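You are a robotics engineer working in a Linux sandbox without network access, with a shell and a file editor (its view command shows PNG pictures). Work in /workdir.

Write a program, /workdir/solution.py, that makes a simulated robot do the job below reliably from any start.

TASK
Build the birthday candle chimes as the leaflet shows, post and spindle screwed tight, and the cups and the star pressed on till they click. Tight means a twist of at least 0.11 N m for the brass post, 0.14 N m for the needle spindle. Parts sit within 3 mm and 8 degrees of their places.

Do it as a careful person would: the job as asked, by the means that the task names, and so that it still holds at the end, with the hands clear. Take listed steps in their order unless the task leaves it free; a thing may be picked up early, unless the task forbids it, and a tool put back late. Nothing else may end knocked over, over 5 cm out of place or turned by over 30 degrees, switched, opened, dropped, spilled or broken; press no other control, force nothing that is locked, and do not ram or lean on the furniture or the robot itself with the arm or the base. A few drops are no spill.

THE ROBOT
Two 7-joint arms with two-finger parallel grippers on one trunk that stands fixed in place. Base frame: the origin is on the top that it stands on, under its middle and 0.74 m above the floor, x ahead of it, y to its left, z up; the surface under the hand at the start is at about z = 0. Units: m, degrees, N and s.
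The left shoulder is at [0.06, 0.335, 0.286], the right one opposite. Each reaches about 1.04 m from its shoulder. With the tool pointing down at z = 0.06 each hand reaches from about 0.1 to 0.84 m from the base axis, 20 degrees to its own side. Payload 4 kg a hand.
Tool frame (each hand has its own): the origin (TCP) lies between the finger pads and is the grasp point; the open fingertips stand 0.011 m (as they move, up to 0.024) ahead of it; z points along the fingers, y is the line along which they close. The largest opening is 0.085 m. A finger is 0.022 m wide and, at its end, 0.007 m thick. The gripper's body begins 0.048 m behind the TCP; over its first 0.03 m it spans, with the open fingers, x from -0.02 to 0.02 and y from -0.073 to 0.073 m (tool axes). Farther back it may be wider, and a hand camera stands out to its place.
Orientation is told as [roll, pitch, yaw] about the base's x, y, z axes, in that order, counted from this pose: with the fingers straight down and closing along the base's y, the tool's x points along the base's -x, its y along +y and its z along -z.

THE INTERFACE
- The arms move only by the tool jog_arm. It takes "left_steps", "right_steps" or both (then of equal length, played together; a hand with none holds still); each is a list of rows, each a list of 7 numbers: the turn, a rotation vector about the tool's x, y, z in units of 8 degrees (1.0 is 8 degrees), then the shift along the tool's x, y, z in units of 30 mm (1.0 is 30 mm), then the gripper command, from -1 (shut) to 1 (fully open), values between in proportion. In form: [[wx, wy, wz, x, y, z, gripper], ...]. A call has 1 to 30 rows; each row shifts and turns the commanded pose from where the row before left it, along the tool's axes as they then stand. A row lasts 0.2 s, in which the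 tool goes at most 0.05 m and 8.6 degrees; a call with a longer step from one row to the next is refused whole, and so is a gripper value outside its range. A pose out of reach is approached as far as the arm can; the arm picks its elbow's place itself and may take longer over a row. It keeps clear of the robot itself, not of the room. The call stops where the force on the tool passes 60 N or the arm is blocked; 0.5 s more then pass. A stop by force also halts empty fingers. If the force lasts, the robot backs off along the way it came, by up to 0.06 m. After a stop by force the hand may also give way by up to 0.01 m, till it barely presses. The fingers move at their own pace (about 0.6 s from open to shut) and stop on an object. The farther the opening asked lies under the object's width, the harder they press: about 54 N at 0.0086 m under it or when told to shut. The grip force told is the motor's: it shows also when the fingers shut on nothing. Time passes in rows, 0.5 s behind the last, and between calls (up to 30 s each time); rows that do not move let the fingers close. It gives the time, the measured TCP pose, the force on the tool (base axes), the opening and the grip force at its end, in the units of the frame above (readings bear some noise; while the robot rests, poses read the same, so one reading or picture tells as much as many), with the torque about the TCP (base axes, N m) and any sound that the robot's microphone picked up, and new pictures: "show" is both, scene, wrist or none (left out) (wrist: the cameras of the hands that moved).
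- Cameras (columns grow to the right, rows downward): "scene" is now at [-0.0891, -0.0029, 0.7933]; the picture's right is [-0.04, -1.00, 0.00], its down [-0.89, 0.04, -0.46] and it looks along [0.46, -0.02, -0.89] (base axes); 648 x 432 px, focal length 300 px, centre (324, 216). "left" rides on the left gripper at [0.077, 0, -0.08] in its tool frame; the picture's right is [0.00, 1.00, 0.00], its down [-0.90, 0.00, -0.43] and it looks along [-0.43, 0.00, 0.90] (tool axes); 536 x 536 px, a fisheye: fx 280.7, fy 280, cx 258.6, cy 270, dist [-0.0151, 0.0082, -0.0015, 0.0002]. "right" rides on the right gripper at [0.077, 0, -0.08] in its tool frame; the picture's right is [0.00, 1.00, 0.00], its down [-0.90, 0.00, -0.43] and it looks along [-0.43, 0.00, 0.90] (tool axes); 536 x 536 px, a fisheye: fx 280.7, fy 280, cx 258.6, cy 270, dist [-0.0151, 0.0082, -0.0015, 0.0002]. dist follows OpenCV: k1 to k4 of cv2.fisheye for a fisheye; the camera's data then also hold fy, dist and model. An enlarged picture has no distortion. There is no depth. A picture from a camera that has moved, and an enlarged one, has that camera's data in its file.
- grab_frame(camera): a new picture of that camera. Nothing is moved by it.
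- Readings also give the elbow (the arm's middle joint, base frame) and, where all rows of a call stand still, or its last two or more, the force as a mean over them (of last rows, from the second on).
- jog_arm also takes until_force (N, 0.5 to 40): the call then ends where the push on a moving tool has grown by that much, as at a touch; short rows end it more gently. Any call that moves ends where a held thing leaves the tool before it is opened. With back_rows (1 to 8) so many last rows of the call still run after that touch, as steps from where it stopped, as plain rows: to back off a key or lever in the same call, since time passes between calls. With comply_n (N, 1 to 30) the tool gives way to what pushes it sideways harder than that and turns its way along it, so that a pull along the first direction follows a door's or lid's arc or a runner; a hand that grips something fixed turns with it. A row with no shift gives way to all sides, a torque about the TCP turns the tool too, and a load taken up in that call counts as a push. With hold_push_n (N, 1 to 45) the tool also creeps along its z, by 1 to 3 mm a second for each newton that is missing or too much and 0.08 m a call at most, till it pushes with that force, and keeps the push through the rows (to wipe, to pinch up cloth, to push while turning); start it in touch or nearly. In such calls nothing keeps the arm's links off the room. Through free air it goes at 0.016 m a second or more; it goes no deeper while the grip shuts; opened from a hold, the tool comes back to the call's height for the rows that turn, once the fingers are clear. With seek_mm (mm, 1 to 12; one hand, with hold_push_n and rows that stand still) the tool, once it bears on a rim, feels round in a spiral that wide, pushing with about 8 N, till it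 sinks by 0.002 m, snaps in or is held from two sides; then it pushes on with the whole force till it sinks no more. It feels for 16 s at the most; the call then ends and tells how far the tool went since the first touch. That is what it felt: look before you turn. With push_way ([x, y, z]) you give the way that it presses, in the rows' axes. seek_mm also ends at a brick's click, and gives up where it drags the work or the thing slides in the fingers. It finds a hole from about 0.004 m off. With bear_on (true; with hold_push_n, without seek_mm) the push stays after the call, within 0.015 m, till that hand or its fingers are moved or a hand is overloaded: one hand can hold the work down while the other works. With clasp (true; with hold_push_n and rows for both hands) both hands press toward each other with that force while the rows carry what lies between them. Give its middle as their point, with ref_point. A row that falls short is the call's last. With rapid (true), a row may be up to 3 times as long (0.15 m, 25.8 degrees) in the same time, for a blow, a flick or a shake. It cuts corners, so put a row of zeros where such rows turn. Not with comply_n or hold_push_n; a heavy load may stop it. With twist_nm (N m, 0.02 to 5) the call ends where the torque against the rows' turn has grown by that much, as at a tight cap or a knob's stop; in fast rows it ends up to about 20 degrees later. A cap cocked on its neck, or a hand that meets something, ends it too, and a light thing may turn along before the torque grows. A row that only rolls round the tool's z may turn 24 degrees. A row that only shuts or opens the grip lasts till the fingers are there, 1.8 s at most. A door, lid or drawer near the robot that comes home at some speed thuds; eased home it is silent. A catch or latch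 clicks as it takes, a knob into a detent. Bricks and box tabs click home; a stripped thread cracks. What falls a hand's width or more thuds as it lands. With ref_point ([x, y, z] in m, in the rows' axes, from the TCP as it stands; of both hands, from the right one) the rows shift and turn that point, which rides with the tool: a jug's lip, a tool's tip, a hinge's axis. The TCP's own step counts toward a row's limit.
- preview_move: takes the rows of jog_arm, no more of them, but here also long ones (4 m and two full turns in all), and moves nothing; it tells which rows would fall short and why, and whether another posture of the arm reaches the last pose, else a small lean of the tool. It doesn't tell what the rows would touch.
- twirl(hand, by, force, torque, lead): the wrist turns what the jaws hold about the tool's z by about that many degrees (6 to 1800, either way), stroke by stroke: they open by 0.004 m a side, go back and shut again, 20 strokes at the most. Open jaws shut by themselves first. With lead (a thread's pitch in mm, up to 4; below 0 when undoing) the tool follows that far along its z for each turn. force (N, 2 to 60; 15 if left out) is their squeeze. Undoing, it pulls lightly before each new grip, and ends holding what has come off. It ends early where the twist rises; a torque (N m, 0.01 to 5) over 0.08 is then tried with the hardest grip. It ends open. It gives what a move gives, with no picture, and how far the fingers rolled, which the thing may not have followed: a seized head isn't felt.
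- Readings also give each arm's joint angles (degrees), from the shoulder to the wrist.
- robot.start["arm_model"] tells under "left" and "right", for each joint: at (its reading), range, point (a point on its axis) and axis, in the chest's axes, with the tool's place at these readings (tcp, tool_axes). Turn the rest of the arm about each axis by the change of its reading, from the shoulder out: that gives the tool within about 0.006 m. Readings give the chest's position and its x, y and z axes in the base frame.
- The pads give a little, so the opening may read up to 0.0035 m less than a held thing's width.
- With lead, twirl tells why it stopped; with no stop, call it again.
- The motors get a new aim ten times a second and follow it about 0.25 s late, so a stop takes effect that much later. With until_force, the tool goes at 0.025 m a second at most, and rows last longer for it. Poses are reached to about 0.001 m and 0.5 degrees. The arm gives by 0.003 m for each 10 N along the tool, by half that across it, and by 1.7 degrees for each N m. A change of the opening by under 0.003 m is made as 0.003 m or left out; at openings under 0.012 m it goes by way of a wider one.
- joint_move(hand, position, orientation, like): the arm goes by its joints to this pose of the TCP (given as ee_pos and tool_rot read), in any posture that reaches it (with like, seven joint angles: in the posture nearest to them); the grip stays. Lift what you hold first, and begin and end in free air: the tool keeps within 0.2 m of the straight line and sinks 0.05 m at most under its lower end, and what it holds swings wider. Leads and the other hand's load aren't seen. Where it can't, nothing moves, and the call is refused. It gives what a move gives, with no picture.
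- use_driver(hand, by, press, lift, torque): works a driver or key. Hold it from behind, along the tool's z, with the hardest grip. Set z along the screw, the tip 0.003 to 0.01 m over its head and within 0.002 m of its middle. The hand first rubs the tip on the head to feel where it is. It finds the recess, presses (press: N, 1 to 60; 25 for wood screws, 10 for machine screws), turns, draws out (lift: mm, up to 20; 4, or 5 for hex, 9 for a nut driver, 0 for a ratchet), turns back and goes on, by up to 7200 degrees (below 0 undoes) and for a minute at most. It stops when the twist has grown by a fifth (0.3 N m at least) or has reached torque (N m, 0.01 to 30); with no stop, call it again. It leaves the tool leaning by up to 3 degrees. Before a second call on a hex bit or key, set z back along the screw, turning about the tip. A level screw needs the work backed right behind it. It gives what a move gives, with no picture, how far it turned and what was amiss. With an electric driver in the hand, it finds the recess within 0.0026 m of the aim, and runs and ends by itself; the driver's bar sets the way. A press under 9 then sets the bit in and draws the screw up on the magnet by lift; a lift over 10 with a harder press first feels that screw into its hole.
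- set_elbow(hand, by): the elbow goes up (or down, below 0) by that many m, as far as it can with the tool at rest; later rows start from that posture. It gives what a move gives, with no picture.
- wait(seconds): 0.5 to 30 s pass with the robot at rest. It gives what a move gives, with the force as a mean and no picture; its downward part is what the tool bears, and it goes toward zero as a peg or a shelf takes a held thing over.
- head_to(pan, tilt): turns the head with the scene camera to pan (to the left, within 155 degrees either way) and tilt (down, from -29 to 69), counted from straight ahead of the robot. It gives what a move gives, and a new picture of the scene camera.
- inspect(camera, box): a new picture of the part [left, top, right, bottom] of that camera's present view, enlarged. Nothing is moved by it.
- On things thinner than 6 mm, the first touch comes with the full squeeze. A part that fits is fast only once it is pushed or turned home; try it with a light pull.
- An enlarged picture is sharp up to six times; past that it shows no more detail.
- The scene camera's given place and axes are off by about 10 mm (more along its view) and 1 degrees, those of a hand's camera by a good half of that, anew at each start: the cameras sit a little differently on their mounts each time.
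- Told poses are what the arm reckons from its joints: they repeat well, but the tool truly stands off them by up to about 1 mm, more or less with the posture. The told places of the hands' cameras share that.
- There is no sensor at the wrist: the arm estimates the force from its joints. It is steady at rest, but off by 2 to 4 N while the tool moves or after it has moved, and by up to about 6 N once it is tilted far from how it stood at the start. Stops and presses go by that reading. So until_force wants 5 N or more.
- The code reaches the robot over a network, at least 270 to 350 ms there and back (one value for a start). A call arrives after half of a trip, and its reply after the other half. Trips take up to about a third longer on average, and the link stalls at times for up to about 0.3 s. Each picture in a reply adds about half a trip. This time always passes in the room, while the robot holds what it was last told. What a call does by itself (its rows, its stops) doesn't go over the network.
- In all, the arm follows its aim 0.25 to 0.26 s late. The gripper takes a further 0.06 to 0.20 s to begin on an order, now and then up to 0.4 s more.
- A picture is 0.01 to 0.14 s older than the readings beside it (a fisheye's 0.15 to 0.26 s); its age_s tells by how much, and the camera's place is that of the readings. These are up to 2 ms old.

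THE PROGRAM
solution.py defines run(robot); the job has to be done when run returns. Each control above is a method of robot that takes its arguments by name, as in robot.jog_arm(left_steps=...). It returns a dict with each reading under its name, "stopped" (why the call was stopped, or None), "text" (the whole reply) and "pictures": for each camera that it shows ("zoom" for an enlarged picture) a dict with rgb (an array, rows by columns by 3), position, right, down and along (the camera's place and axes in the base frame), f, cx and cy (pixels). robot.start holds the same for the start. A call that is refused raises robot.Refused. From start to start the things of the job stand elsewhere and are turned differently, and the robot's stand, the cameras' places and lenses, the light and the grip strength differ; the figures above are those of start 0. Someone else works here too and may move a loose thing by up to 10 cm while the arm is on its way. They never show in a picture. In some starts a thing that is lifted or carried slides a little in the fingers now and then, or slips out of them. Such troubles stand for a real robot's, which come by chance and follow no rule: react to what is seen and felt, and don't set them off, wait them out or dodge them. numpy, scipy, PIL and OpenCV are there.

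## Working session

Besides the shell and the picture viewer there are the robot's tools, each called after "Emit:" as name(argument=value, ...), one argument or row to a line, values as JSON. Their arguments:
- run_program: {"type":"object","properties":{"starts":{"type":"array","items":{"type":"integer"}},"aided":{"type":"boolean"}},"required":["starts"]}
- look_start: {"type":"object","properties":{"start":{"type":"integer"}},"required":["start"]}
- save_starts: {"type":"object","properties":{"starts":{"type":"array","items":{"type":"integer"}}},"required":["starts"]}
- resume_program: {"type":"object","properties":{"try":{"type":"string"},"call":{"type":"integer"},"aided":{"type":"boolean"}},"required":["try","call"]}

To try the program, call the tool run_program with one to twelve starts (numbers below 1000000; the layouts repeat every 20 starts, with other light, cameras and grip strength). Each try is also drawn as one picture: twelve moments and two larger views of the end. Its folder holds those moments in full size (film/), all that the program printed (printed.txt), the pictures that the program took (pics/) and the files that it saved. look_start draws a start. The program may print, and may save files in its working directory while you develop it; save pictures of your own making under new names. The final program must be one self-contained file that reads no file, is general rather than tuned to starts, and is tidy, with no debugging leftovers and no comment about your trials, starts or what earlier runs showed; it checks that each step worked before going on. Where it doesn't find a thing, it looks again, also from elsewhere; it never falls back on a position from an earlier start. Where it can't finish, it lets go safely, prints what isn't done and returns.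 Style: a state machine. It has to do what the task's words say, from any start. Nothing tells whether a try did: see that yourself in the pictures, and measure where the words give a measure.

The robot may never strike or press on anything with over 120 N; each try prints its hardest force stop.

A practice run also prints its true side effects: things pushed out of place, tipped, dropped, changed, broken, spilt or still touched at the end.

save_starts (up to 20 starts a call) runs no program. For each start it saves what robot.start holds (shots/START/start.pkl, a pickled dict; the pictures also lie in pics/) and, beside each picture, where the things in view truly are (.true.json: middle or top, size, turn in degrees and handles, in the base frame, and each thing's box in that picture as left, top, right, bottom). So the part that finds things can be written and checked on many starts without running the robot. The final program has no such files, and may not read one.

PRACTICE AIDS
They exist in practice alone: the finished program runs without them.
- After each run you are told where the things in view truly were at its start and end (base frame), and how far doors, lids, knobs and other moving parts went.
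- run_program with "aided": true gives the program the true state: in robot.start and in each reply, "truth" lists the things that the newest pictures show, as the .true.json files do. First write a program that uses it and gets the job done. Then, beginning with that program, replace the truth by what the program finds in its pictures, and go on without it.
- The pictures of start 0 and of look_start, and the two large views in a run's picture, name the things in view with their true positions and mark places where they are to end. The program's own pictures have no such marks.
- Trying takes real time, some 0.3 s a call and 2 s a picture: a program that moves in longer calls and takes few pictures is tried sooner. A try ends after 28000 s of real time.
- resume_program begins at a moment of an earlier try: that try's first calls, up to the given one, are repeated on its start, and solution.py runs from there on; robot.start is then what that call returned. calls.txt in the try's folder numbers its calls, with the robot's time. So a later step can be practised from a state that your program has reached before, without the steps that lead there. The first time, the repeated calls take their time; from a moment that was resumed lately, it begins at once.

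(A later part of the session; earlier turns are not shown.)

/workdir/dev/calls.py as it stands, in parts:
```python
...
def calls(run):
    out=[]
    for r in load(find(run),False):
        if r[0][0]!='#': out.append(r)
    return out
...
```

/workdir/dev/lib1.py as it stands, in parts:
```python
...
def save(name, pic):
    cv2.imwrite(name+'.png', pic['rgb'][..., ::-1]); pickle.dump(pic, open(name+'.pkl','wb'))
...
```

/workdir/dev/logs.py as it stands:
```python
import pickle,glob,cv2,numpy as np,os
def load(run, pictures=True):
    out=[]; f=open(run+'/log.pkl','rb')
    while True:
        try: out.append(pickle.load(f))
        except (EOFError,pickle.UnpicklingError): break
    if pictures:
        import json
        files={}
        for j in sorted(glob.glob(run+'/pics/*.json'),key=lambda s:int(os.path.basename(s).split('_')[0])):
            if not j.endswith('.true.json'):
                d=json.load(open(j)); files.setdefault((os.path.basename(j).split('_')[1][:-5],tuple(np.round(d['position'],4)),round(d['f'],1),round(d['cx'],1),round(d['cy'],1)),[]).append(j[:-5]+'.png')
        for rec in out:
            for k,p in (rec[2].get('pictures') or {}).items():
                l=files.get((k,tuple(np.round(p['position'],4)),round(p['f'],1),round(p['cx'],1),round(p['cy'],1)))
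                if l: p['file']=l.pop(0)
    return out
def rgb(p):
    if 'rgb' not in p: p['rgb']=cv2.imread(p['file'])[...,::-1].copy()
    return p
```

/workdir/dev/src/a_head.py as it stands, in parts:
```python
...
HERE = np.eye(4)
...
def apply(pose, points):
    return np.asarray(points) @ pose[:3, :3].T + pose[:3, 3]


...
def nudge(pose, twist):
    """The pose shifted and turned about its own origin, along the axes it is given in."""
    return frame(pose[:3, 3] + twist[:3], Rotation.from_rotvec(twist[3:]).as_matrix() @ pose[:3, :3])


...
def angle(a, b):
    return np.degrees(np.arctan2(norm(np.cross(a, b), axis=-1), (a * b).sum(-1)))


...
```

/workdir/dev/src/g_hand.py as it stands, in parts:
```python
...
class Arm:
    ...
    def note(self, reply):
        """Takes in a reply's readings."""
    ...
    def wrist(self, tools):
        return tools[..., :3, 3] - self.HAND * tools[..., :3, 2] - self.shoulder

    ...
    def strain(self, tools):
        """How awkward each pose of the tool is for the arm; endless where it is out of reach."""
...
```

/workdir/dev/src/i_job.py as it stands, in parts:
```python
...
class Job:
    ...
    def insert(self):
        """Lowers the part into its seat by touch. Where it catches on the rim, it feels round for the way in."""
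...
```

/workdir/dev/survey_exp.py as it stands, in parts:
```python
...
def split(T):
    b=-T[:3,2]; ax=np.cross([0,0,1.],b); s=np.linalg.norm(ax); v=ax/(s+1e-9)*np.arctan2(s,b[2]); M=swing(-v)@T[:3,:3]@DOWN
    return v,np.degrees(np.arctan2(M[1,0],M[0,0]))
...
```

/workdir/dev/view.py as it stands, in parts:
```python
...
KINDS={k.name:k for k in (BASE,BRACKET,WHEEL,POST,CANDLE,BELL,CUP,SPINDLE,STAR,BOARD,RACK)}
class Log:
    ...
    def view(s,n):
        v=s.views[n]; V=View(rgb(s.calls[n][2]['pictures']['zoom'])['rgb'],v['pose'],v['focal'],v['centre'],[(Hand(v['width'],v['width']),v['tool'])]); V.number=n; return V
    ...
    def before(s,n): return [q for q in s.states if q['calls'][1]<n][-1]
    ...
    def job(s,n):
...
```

View /tmp/a.png

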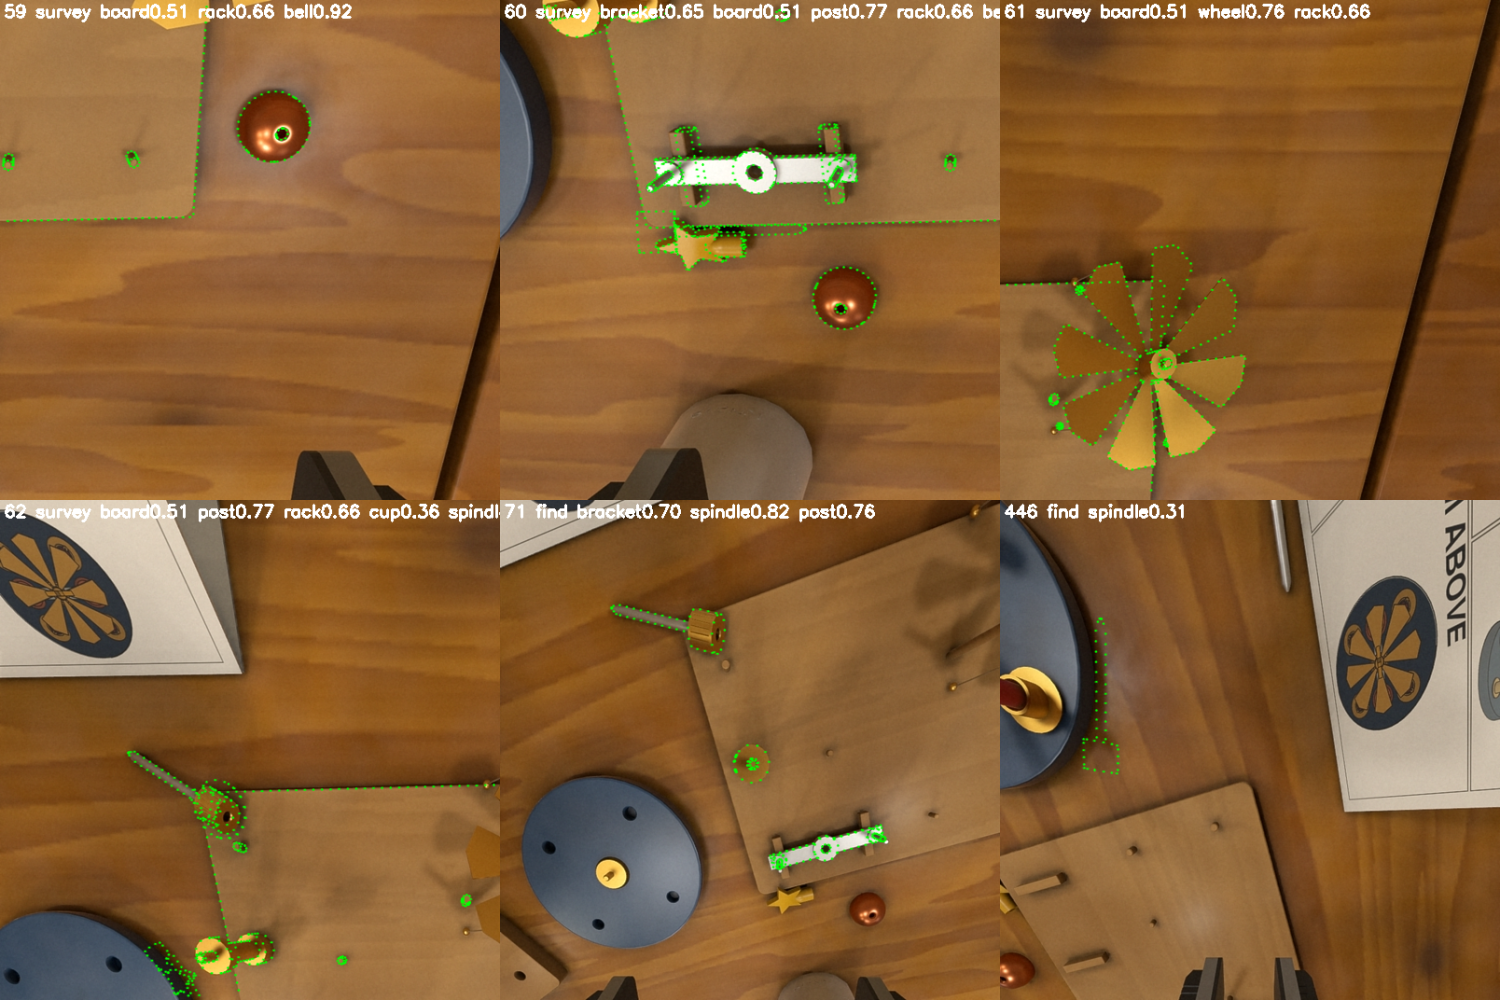

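```bash
cd /workdir; export OMP_NUM_THREADS=1; cat > dev/trouble.py <<'EOF'
exec(open('/workdir/dev/view.py').read().split("if __name__")[0])
NM=dict(post='brass post',cup='cup',candle='red chime',bracket='bracket',spindle='spindle',bell='copper bell',wheel='wheel',star='star')
def truth(L,n,kind,near):
    for k in range(n,-1,-1):
        T=[t for t in L.calls[k][2].get('truth') or [] if NM[kind] in t['name']]
        if T: return min((np.array(t['centre']) for t in T),key=lambda c:norm(c-near))
if __name__=='__main__':
  for d in sorted(glob.glob(f'/workdir/runs/{sys.argv[1]}*')):
    L=Log(d.split('/')[-1]); seen=set()
    for q in L.states:
        if 'TROUBLE' in q['result'] and (q['name'],q['result'],q['snap']['part']) not in seen:
            seen.add((q['name'],q['result'],q['snap']['part'])); a,b=q['calls']; s=''
            P=L.before(a+1)['snap'] if a else None
            if P and P['part'] is not None:
                k,p=P['things'][P['part']][:2]; m=apply(p,KINDS[k].shape.middle); t0,t1=truth(L,a,k,m),truth(L,b,k,m)
                if t0 is not None: s=f"model {np.round(m*1e3).astype(int)} true {np.round(t0*1e3).astype(int)} -> {np.round(t1*1e3).astype(int)}"
            print(d[-2:],f"#{a}-{b}",q['name'],q['result'][8:70],s)
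EOF
python3 dev/trouble.py 021
```

```text
22 #155-177 insert the cup does not go in model [259 -51 155] true [259 -50 154] -> [257 -54  39]
22 #205-228 insert the cup does not go in model [ 263 -134  155] true [ 263 -134  153] -> [ 265 -138   39]
22 #255-276 insert the cup does not go in model [ 263 -135  155] true [ 263 -134  155] -> [ 267 -137   39]
22 #302-324 insert the cup does not go in model [ 263 -135  156] true [ 264 -135  155] -> [ 261 -135   39]
24 #561-563 carry the bell has left the fingers model [ 189 -188   40] true [ 189 -188   41] -> [ 174 -361   10]
24 #602-602 plan there is no way to grasp the bell model [151  42  45] true [151  43  32] -> [151  43  32]
29 #425-428 pick the bracket has left the fingers model [ 284 -157   39] true [ 284 -156   39] -> [ 283 -157   39]
29 #649-653 approach the wheel is no longer there model [ 385 -357   58] true [ 385 -356   53] -> [ 385 -356   53]
29 #756-768 inspect the candle does not sit in its place model [193  43 238] true [194  44 238] -> [194  44 238]
29 #770-775 find no candle lies where one was expected model [144   9  68] true [144  10  71] -> [144  10  71]
29 #810-811 approach 1.1581731484790772 is not a number from -1 to 1 model [366 659   6] true [242  79  71] -> [242  79  71]
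29 #811-813 recover 1.1581731484790772 is not a number from -1 to 1 model [366 659   6] true [242  79  71] -> [242  79  71]
30 #121-132 tighten the post is not where it was model [239 -99  74] true [244 -93  75] -> [244 -93  75]
30 #134-151 screw the fingers closed to 19 mm instead of 22 mm model [244 -93  74] true [244 -93  75] -> [ 212 -102   75]
30 #153-165 screw the post is not where it was model [244 -93  74] true [ 212 -102   75] -> [ 212 -102   75]
30 #530-531 approach 1.3762774863277731 is not a number from -1 to 1 model [ 185 -293   39] true [ 186 -294   39] -> [ 186 -294   39]
30 #531-533 recover 1.3762774863277731 is not a number from -1 to 1 model [ 185 -293   39] true [ 186 -294   39] -> [ 186 -294   39]
32 #575-580 carry the left hand cannot rise model [ 187 -279   40] true [ 186 -279   40] -> [ 186 -279  197]
32 #580-582 recover the left arm has no room to go on model [ 187 -279  197] true [ 186 -279  197] -> [ 186 -279  197]
33 #149-154 approach the cup is no longer there model [220 255  17] true [221 255  17] -> [198 297  16]
33 #723-725 pick the fingers closed to 38 mm instead of 43 mm model [ 288 -223   18] true [ 288 -224   18] -> [ 287 -226   18]
34 #599-604 approach the left arm finds no way there model [ 239 -335   17] true [ 238 -336   17] -> [ 238 -336   17]
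34 #625-627 pick the fingers closed to 32 mm instead of 36 mm model [ 239 -335   18] true [ 238 -336   17] -> [ 238 -336   17]
35 #595-605 check the bell does not sit in its place model [256  70 124] true [279 125  10] -> [279 125  10]
35 #699-704 find no bell lies where one was expected model [231 -13  33] true [233  -1 128] -> [233  -1 128]
36 #568-573 approach the bell is no longer there model [ 331 -383   11] true [ 331 -382   10] -> [ 279 -411   10]
36 #733-742 inspect the bell does not sit in its place model [268  36 238] true [268  37 238] -> [268  37 238]
36 #744-749 find no bell lies where one was expected model [244   0  32] true [244  -1 124] -> [244  -1 124]
37 #441-448 find no spindle lies where one was expected model [ 448 -284   15] true [ 496 -151    8] -> [ 496 -151    8]
37 #624-628 approach the bell is no longer there model [ 172 -405   11] true [ 173 -405   10] -> [ 137 -318   10]
37 #679-681 pick the fingers closed to 31 mm instead of 35 mm model [ 138 -318   11] true [ 137 -318   10] -> [ 133 -318   10]
37 #706-709 pick the bell has left the fingers model [ 134 -318   10] true [ 133 -318   10] -> [ 122 -312   10]
37 #735-738 pick the right arm has no room to go on model [ 122 -312   10] true [ 122 -312   10] -> [ 121 -312   20]
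37 #738-740 recover the right arm has no room to go on model [ 122 -312   21] true [ 121 -312   20] -> [ 121 -313   20]
38 #198-202 approach the cup is no longer there model [227 552  17] true [227 553  17] -> [317 575  15]
39 #175-197 insert the cup does not go in model [387 -18 155] true [387 -17 154] -> [379 -16  39]
39 #229-252 insert the cup does not go in model [396 -99 155] true [395 -97 154] -> [394 -97  39]
39 #280-303 insert the cup does not go in model [398 -99 154] true [398 -98 153] -> [ 397 -101   39]
39 #330-352 insert the cup does not go in model [396 -98 155] true [396 -97 155] -> [ 399 -101   39]
```

```bash
cd /workdir; export OMP_NUM_THREADS=1; grep -H "left the fingers" runs/01[89]*/trace.txt runs/02*/trace.txt | cut -c6-150; python3 dev/calls.py 021_start24 558 565 t | cut -c1-300; python3 dev/calls.py 021_start29 426 429 t | cut -c1-300; python3 dev/view.py 021_start24 /tmp/a.png 600 602 611
```

```text
020_start8/trace.txt:  280 #149 r pick     cup      cpu 0.0  -> TROUBLE the cup has left the fingers
021_start24/trace.txt: 1108 #561 l carry    bell     cpu 0.3  -> TROUBLE the bell has left the fingers
021_start29/trace.txt:  780 #425 r pick     bracket  cpu 0.0  -> TROUBLE the bracket has left the fingers
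021_start37/trace.txt: 1360 #706 r pick     bell     cpu 0.0  -> TROUBLE the bell has left the fingers
558 inspect l 
     4.38 times; it has an f, cx and cy of its own
559 jog_arm l 15r d=[2.1 1.8 36.2] w=[1.6 -3.6 -0.1] g45.0 {until_force: 8} t1105 p=[188.4 -186.8 25.9] r=[-1.4 0.1 117.1] F=[1.6 0.2 1.1] Tz=0.05 w45.6/0
     
560 jog_arm l 1r d=[0.0 0.0 0.0] w=[0.0 0.0 0.0] g32.5  t1106 p=[188.5 -187.1 26.4] r=[-1.4 0.2 117.1] F=[1.7 0.3 1.0] Tz=0.05 w35.2/18
     
561 jog_arm l 5r d=[0.1 -0.7 -30.0] w=[0.0 0.0 -0.0] g32.5  t1108 p=[188.3 -187.6 56.8] r=[-1.4 0.2 117.1] F=[0.5 -0.4 -0.3] Tz=-0.1 w35.2/19
     
562 preview l 12r d=[-258.2 -122.6 -185.6] w=[-1.4 -0.3 -8.0] g32.5 every row is in reach
     every row is in reach
563 jog_arm l 15r d=[-258.2 -122.6 -185.6] w=[-1.4 -0.3 -8.0] g32.5  t1112 p=[163.9 76.5 239.9] r=[-0.2 0.1 124.3] F=[-0.1 -1.0 1.2] Tz=-0.05 w31.7/0 STOP stopped in row 14 (left hand): the held thing left the tool; the comma heard: thud
     heard: thud | stopped in row 14 (left hand): the held thing left the tool; the commanded pose is now the measured one
564 wait r {seconds: 1} t1114 p=[242.1 -709.4 361.2] r=[0.2 -0.1 -179.9] F=[-0.3 1.7 -0.9] Tz=-0.1 w30.7/0
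     
565 jog_arm l 3r d=[0.0 -0.3 -50.0] w=[0.0 -0.0 -0.0] g32.5  t1116 p=[164.2 76.6 289.8] r=[-0.2 0.1 124.3] F=[-1.3 -1.5 -0.5] Tz=-0.1 w31.7/0
     
426 jog_arm r 15r d=[-0.7 1.2 34.9] w=[-0.0 -0.9 -0.1] g31.0 {until_force: 8} t785 p=[284.2 -156.0 48.9] r=[0.0 -0.9 -95.8] F=[0.9 -0.2 -1.1] Tz=0.08 w32.4/0
     
427 jog_arm r 1r d=[0.0 0.0 0.0] w=[0.0 0.0 0.0] g16.0  t786 p=[284.1 -156.1 49.0] r=[-0.4 -0.9 -95.7] F=[1.2 -0.8 -0.7] Tz=0.07 w22.1/34
     
428 jog_arm r 5r d=[-0.5 -0.2 -30.0] w=[0.0 -0.0 -0.0] g16.0  t789 p=[284.8 -156.6 79.4] r=[-0.2 -0.8 -95.8] F=[1.2 0.1 -1.4] Tz=0.0 w16.1/0 STOP stopped in row 5 (right hand): the held thing left the tool; the comma
     stopped in row 5 (right hand): the held thing left the tool; the commanded pose is now the measured one
429 wait r {seconds: 1} t790 p=[284.8 -156.5 79.4] r=[-0.2 -0.8 -95.7] F=[1.2 0.1 -1.3] Tz=0.01 w16.1/0
     grep: runs/01[89]*/trace.txt: No such file or directory
```

```bash
cd /workdir; export OMP_NUM_THREADS=1; python3 dev/view.py 021_start29 /tmp/b.png 807 808 809 647 653 765 && python3 -c "
from PIL import Image
a=Image.open('/tmp/a.png'); b=Image.open('/tmp/b.png'); o=Image.new('RGB',(1500,1500)); o.paste(a,(0,0)); o.paste(b,(0,500)); o.resize((1200,1200)).save('/tmp/c.png')"
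```

```text
(no output)
```

View /tmp/c.png

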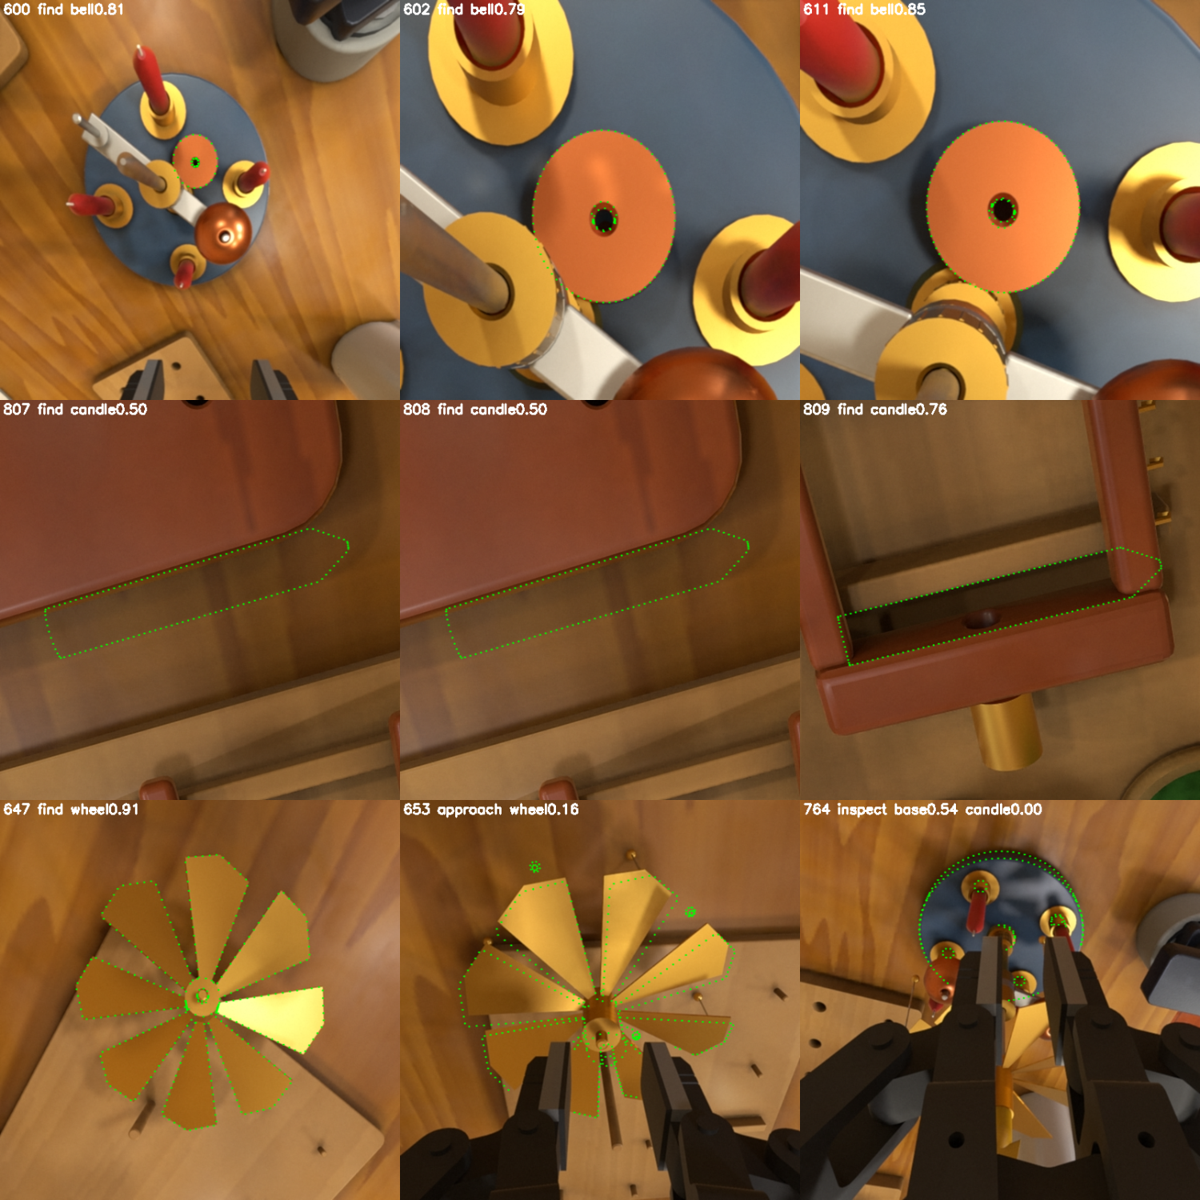

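```bash
cd /workdir; export OMP_NUM_THREADS=1; cat > dev/selfcol.py <<'EOF'
exec(open('/workdir/dev/view.py').read().split("if __name__")[0])
import collections
rowsOK=[];bad=collections.defaultdict(list)
for d in sorted(glob.glob('/workdir/runs/02[01]*')):
    L=Log(d.split('/')[-1]); last=None; job=L.job(min(n for n in L.views if n>70))
    for n,(name,args,r) in enumerate(L.calls):
        if name=='preview_move' and 'text' in r:
            h='left' if 'left_steps' in args else 'right'; arm=job.arms[h=='right']; arm.load=None; arm.note(last); p=arm.pose; P=[]
            for row in args[h+'_steps']:
                p=p@nudge(HERE,np.r_[np.array(row[3:6])*0.03,np.radians(np.array(row[:3])*8)]); P.append(p)
            m=re.search(r'\(row (\d+): ([^;]*);(?: short by ([\d.]+))?',r['text'])
            k=int(m.group(1))-1 if m else len(P)
            for p in P[:k]: rowsOK.append((arm,p))
            if m: bad[m.group(2)].append((d[-2:],n,arm,P[k],m.group(3)))
        if 'left_ee_pos' in r: last=r
def other(arm,p):
    w=arm.wrist(p)[:2]; o=np.array([0,-0.67*arm.sign]); return norm(o-np.clip(o@w/(w@w),0,1)*w)
D=np.array([(other(a,p),p[2,3],angle(p[:3,2],-Z)) for a,p in rowsOK]); print(len(D)); print(np.round(D[np.argsort(D[:,0])[:400:16]],3).tolist())
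for k,v in bad.items():
    print('==',k,len(v)); seen=set()
    for s,n,a,p,short in v:
        key=(s,round(p[0,3],1),round(p[1,3],1),round(p[2,3],1))
        if key not in seen: seen.add(key); print(' ',s,n,a.side[0],np.round(p[:3,3],2),'lean %.0f other %.3f strain %.1f'%(angle(p[:3,2],-Z),other(a,p),a.strain(p)),'wrist',np.round(a.wrist(p),2),short)
EOF
python3 dev/selfcol.py 2>&1 | cut -c1-900
```

```text
20227
[[0.092, 0.2, 45.001], [0.121, 0.053, 15.816], [0.132, 0.047, 0.0], [0.137, 0.148, 0.056], [0.14, 0.062, 18.523], [0.147, 0.042, 29.922], [0.15, 0.168, 13.103], [0.159, 0.213, 15.0], [0.161, 0.148, 0.085], [0.163, 0.165, 0.141], [0.168, 0.148, 0.113], [0.172, 0.074, 0.039], [0.174, 0.098, 8.408], [0.177, 0.2, 60.01], [0.179, 0.074, 0.171], [0.181, 0.076, 15.034], [0.185, 0.24, 15.115], [0.192, 0.24, 9.105], [0.197, 0.039, 0.056], [0.2, 0.05, 14.871], [0.203, 0.22, 14.771], [0.205, 0.049, 0.316], [0.206, 0.057, 36.917], [0.211, 0.075, 15.047], [0.214, 0.163, 8.802]]
== the arm would meet the other arm 57
  t1 633 l [ 0.24 -0.06  0.22] lean 44 other 0.122 strain 1.3 wrist [ 0.1  -0.6   0.16] 0.015
  t3 142 r [0.15 0.33 0.15] lean 4 other 0.114 strain 0.5 wrist [0.11 0.66 0.17] 0.067
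  t3 143 r [0.15 0.33 0.15] lean 11 other 0.033 strain 2.2 wrist [0.03 0.69 0.17] 0.076
  t3 144 r [0.15 0.32 0.15] lean 24 other 0.159 strain 0.4 wrist [0.08 0.53 0.15] 0.059
  t5 154 r [0.15 0.25 0.15] lean 0 other 0.129 strain 0.3 wrist [0.09 0.58 0.17] 0.016
  t7 219 r [0.19 0.3  0.15] lean 0 other 0.136 strain 0.1 wrist [0.13 0.63 0.17] 0.015
  29 592 l [ 0.21 -0.32  0.22] lean 3 other 0.146 strain 0.6 wrist [ 0.14 -0.64  0.24] 0.008
  30 528 l [ 0.19 -0.29  0.05] lean 0 other 0.133 strain 0.0 wrist [ 0.13 -0.63  0.07] 0.195
  32 576 l [ 0.19 -0.28  0.26] lean 2 other 0.130 strain 0.5 wrist [ 0.12 -0.62  0.28] 0.044
  33 167 r [0.21 0.38 0.3 ] lean 20 other 0.067 strain 2.2 wrist [0.06 0.65 0.3 ] 0.053
  33 626 l [ 0.16 -0.31  0.15] lean 4 other 0.104 strain 0.3 wrist [ 0.09 -0.62  0.17] 0.015
  33 631 l [ 0.16 -0.31  0.18] lean 0 other 0.105 strain 0.4 wrist [ 0.1  -0.64  0.2 ] 0.013
  34 597 l [ 0.23 -0.33  0.05] lean 12 other 0.103 strain 0.3 wrist [ 0.1  -0.66  0.06] 0.2
  34 601 l [ 0.23 -0.32  0.07] lean 16 other 0.117 strain 0.2 wrist [ 0.1  -0.61  0.08] 0.163
  34 604 l [ 0.23 -0.32  0.15] lean 16 other 0.117 strain 0.2 wrist [ 0.1  -0.61  0.17] 0.004
  37 616 l [ 0.17 -0.4   0.24] lean 11 other 0.125 strain inf wrist [ 0.13 -0.68  0.26] 0.048
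  37 664 l [ 0.14 -0.32  0.2 ] lean 0 other 0.080 strain 1.0 wrist [ 0.08 -0.65  0.22] 0.055
  38 147 r [0.16 0.23 0.16] lean 0 other 0.149 strain 0.2 wrist [0.1  0.56 0.18] 0.018
== joint 1 at its end (1 is at the shoulder) 12
  t1 636 r [ 0.25 -0.05  0.03] lean 0 other 0.432 strain 0.3 wrist [0.19 0.28 0.05] 0.163
  t6 335 l [0.39 0.01 0.22] lean 0 other 0.473 strain 0.0 wrist [ 0.33 -0.33  0.24] 0.024
  t8 206 l [0.22 0.01 0.14] lean 15 other 0.430 strain 0.1 wrist [ 0.24 -0.31  0.15] 0.044
  t8 212 l [0.3  0.08 0.16] lean 11 other 0.425 strain 0.0 wrist [ 0.24 -0.32  0.18] 0.032
== joint 6 at its end (1 is at the shoulder) 4
  t3 183 r [ 0.43 -0.08  0.3 ] lean 78 other 0.655 strain inf wrist [0.66 0.14 0.08] 0.033
== the arm would meet the robot's body 4
  37 674 r [ 0.14 -0.32  0.02] lean 45 other 0.670 strain 1.1 wrist [ 0.19 -0.18 -0.04] 0.04
  37 730 r [ 0.13 -0.33  0.15] lean 45 other 0.670 strain 0.5 wrist [ 0.21 -0.17  0.08] 0.028
```

```bash
cd /workdir; export OMP_NUM_THREADS=1; cp -r dev/src dev/src_021; cat dev/ed.py; python3 - <<'EOF'
import sys; sys.path.insert(0,'dev')
from calls import calls
for run,n in (('021_start32',580),('021_start37',738)):
    print([l for l in calls(run)[n][2]['text'].split('\n') if 'reach' in l or 'command' in l])
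EOF
cat dev/mock.py | head -120; cat dev/both.sh
```

```text
def sub(f,a,b):
    f='/workdir/dev/src/'+f if '/' not in f else f
    s=open(f).read(); assert s.count(a)==1,(f,a[:60],s.count(a)); open(f,'w').write(s.replace(a,b))
['left hand out of reach, approached as far as the arm can: row 7 (row 7: the arm would meet the other arm; short by 0.014 m and 0.0 degrees)']
["right hand out of reach, approached as far as the arm can: row 3 (row 3: the arm would meet the robot's body; short by 0.006 m and 0.0 degrees)"]
"""A light stand-in for the robot and the vision, to catch logic errors."""
exec(open('/workdir/dev/data.py').read())
import time,sys,traceback
R=pickle.load(open('/workdir/dev/found.pkl','rb')); K={k.name:k for k in (BASE,BRACKET,WHEEL,POST,CANDLE,BELL,CUP,SPINDLE,STAR,BOARD,RACK)}
class Mock:
    class Refused(Exception): pass
    def __init__(s,n):
        s.start=pickle.load(open(f'/workdir/shots/{n}/start.pkl','rb')); s.t=0; s.calls=0; s.pics=0; s.job=None; s.worst=(1,None)
        s.pose={h:frame(s.start[h+'_ee_pos'],rot('xyz',s.start[h+'_tool_rot']))@DOWN for h in('left','right')}
        s.open={'left':85,'right':85}; s.inner={'left':0,'right':0}; s.roll={h:s.start[h+'_joint angles'][6]*(1 if h=='left' else -1) for h in s.pose}; s.tq=0
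    def arm(s,h): return s.job.arms[h=='right']
    def reply(s,stopped=None,text=''):
        r={'stopped':stopped,'text':text}; s.job and None
        for h,p in s.pose.items():
            r[h+'_ee_pos']=p[:3,3].tolist(); r[h+'_tool_rot']=Rotation.from_matrix((p@DOWN)[:3,:3]).as_euler('xyz',degrees=True).tolist()
            r[h+'_width']=max(s.open[h],s.inner[h])*MM; r[h+'_finger_force']=30. if s.inner[h]>s.open[h] else 0.
            r[h+'_contact_force']=[0,0,0]; r[h+'_ft_torque']=[0,0,0.3*(s.inner[h]>s.open[h])]; r[h+'_joint angles']=[0]*6+[s.roll[h]*(1 if h=='left' else -1)]
        return r
    def walk(s,h,rows,fine=False):
        p=s.pose[h]; out=[]
        for r in rows:
            q=p@nudge(HERE,np.r_[np.array(r[3:6])*0.03,np.radians(r[:3])*8]); out+=stepped(p,q,40,8) if fine else [q]; p=q
        return out
    def rolled(s,h,P):
        j=np.unwrap(s.arm(h).wrist_angles(np.array([s.pose[h]]+P))[1],period=360); return s.roll[h]+j-j[0]
    def bad(s,h,P):
        a=s.arm(h); P2=np.array(P); reach=norm(a.wrist(P2),axis=-1); j=s.rolled(h,P)
        return (reach<0.235).any() or (reach>0.735).any() or (a.wrist_angles(P2)[0]>118).any() or (abs(j)>170).any()
    def preview_move(s,**k):
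        (key,rows),=k.items(); h=key[:-6]; s.t+=0.35
        if len(rows)>30: raise s.Refused('rows')
        P=s.walk(h,rows,True); bad=s.bad(h,P)
        if bad and os.environ.get('WHY'): a=s.arm(h); r=norm(a.wrist(np.array(P)),axis=-1); j=s.rolled(h,P); print('     no',s.state,h,'reach %.2f-%.2f bend %.0f roll %.0f..%.0f (%.0f) end'%(r.min(),r.max(),a.wrist_angles(np.array(P))[0].max(),j.min(),j.max(),s.roll[h]),P[-1][:3,3],'roll %.0f'%a.wrist_angles(P[-1])[1])
        return {'text':'short' if bad else 'every row is in reach'}
    def jog_arm(s,until_force=None,hold_push_n=None,push_way=None,seek_mm=None,**k):
        (key,rows),=k.items(); h=key[:-6]; s.t+=0.85+0.2*len(rows); s.calls+=1; a=s.arm(h)
        for r in rows:
            pure=not any(r[3:6]) and not any(r[:2])
            assert norm(r[3:6])*30<=50 and norm(r[:3])*8<=(24 if pure else 8.6) and -1<=r[6]<=1,r
        P=s.walk(h,rows); o=(rows[-1][6]+1)*42.5
        if s.bad(h,P): print('   !! out of reach in',s.state)
        if not until_force and s.job.things and len(rows)>3:
            pts=Surroundings([t for t in s.job.things if t is not a.load and t is not s.job.part],s.job.cards).coarse
            if len(pts):
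                g=a.hand.gaps(np.array(P),pts).min()
                if g<0.002 and s.state not in('pick','insert'): 
                    gs=a.hand.gaps(np.array(P),pts); w=P[gs.argmin()]; k=np.argmin([a.hand.gaps(w[None],q[None])[0] for q in pts]); print('   !! gap %.0f mm in'%(g*1e3),s.state,s.job.part and s.job.part.kind.name,'row',gs.argmin(),len(P),'pt',pts[k],'local',apply(inv(w),pts[k]),'lean %.0f'%angle(w[:3,2],-Z))
        s.roll[h]=s.rolled(h,P)[-1]; s.pose[h]=P[-1]
        if o<s.open[h]-0.01:
            s.t+=0.5; s.inner[h]=s.width if s.width else 0
        elif o>s.open[h]+0.01: s.inner[h]=0; s.t+=0.5
        s.open[h]=o; s.width=0
        return s.reply(text='heard: snap' if hold_push_n and hold_push_n>20 else '')
    def wait(s,seconds): s.t+=seconds; return s.reply()
    def joint_move(s,hand,position,orientation,like):
        s.pose[hand]=frame(position,rot('xyz',orientation))@DOWN; s.roll[hand]=s.arm(hand).wrist_angles(s.pose[hand])[1]; s.t+=5; print('   unwind in',s.state); return s.reply()
    def inspect(s,camera,box):
        assert min(box)>=0 and max(box)<=536,box
        s.t+=0.5; s.pics+=1; return {'pictures':{'zoom':dict(rgb=np.zeros((536,536,3),np.uint8),f=800,cx=268,cy=268)}}
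def trial(n,verbose=False):
    T=[Thing(K[k],p.copy()) for k,p in R[n][0]]; G=globals()
    G['fit']=lambda shape,expected,prior,views,others=(),reach=0: Fit(expected,prior,0.7)
    G['locate']=lambda kind,guess,views,others: Fit(guess,None,0.7)
    G['discover']=lambda kind,count,rests,sights,known: [(Thing(kind,t.pose.copy()),sights[0].views) for t in T if t.kind is kind][:count] if len(sights)>1 or kind is BASE else []
    G['holders']=lambda kind,*a: [t for t in T if t.kind is {BRACKET:BOARD,CANDLE:RACK}.get(kind)]
    G['calibration']=lambda views,base:(HERE,base,[0.7]); Sight.card_points=lambda s:R[n][1][::1][:len(R[n][1])] if s.views else 0
    m=Mock(n); m.width=0; job=m.job=Job(m); out=[]
    for a in job.arms:
        def close(grip,a=a): m.width=grip.width; Arm.close_on(a,grip)
        a.close_on=close
    for st in State:
        name=st.name.lower()
        if hasattr(job,name):
            def f(name=name,g=getattr(job,name)):
                m.state=name; t=time.process_time(); r=g(); m.t+=time.process_time()-t
                if name=='survey' and os.environ.get('ONLY'):
                    for step in STEPS:
                        if step.kind.name==os.environ['ONLY']: break
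                        seats=[Seat(step,c,i) for c in job.things if c.kind is step.carrier for i in range(len(step.places))]
                        for t_,s_ in zip(job.of_kind(step.kind),seats): t_.seat=s_; t_.pose=s_.pose.copy(); t_.fast=bool(step.hold)
                if name=='choose' and os.environ.get('ONLY') and len(job.in_place(next(s for s in STEPS if s.kind.name==os.environ['ONLY'])))==K[os.environ['ONLY']].count: return State.DONE
                if name=='set_down': job.part.pose=grounded(job.part.kind,nearest_rest(job.part.kind,job.part.pose),job.part.middle+Z,functools.partial(ground,job.others(job.part)))[0]
                if name=='pick': out.append(f'{job.part.kind.name[:3]}:{job.arm.side[0]}{job.chosen.cost:.1f}'+('*' if job.chosen.place is None else ''))
                if verbose: print(f'{m.t:6.0f}',name,job.part and job.part.kind.name,job.arm.side,'%.1fs'%(time.process_time()-t))
                return r
            setattr(job,name,f)
    t=time.time()
    try: job.run()
    except Exception: traceback.print_exc()
    print(n,' '.join(out),f'robot {m.t:.0f}s calls {m.calls} pics {m.pics} real {time.time()-t:.0f}s',flush=True)
if __name__=='__main__':
    a=[int(x) for x in sys.argv[1:]]
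    for n in a: trial(n,len(a)==1)
#!/bin/bash
# both.sh kindA kindB : mock of one step in all layouts
cd /workdir; export OMP_NUM_THREADS=1; L="${3:-$(seq 1 18)}"
ONLY=$1 WHY=1 timeout 560 python3 dev/mock.py $L > /tmp/m1.txt 2>&1 &
ONLY=$2 WHY=1 timeout 560 python3 dev/mock.py $L > /tmp/m2.txt 2>&1; wait
for f in /tmp/m1.txt /tmp/m2.txt; do grep -v "unwind in cal" $f | awk '!s[$0]++' | sed 's/robot.*real//' | cut -c1-130 | awk '/^[0-9]/{printf "%s | ", $0; next}{print "\n" $0}'; echo; done | grep -v '^$'
```

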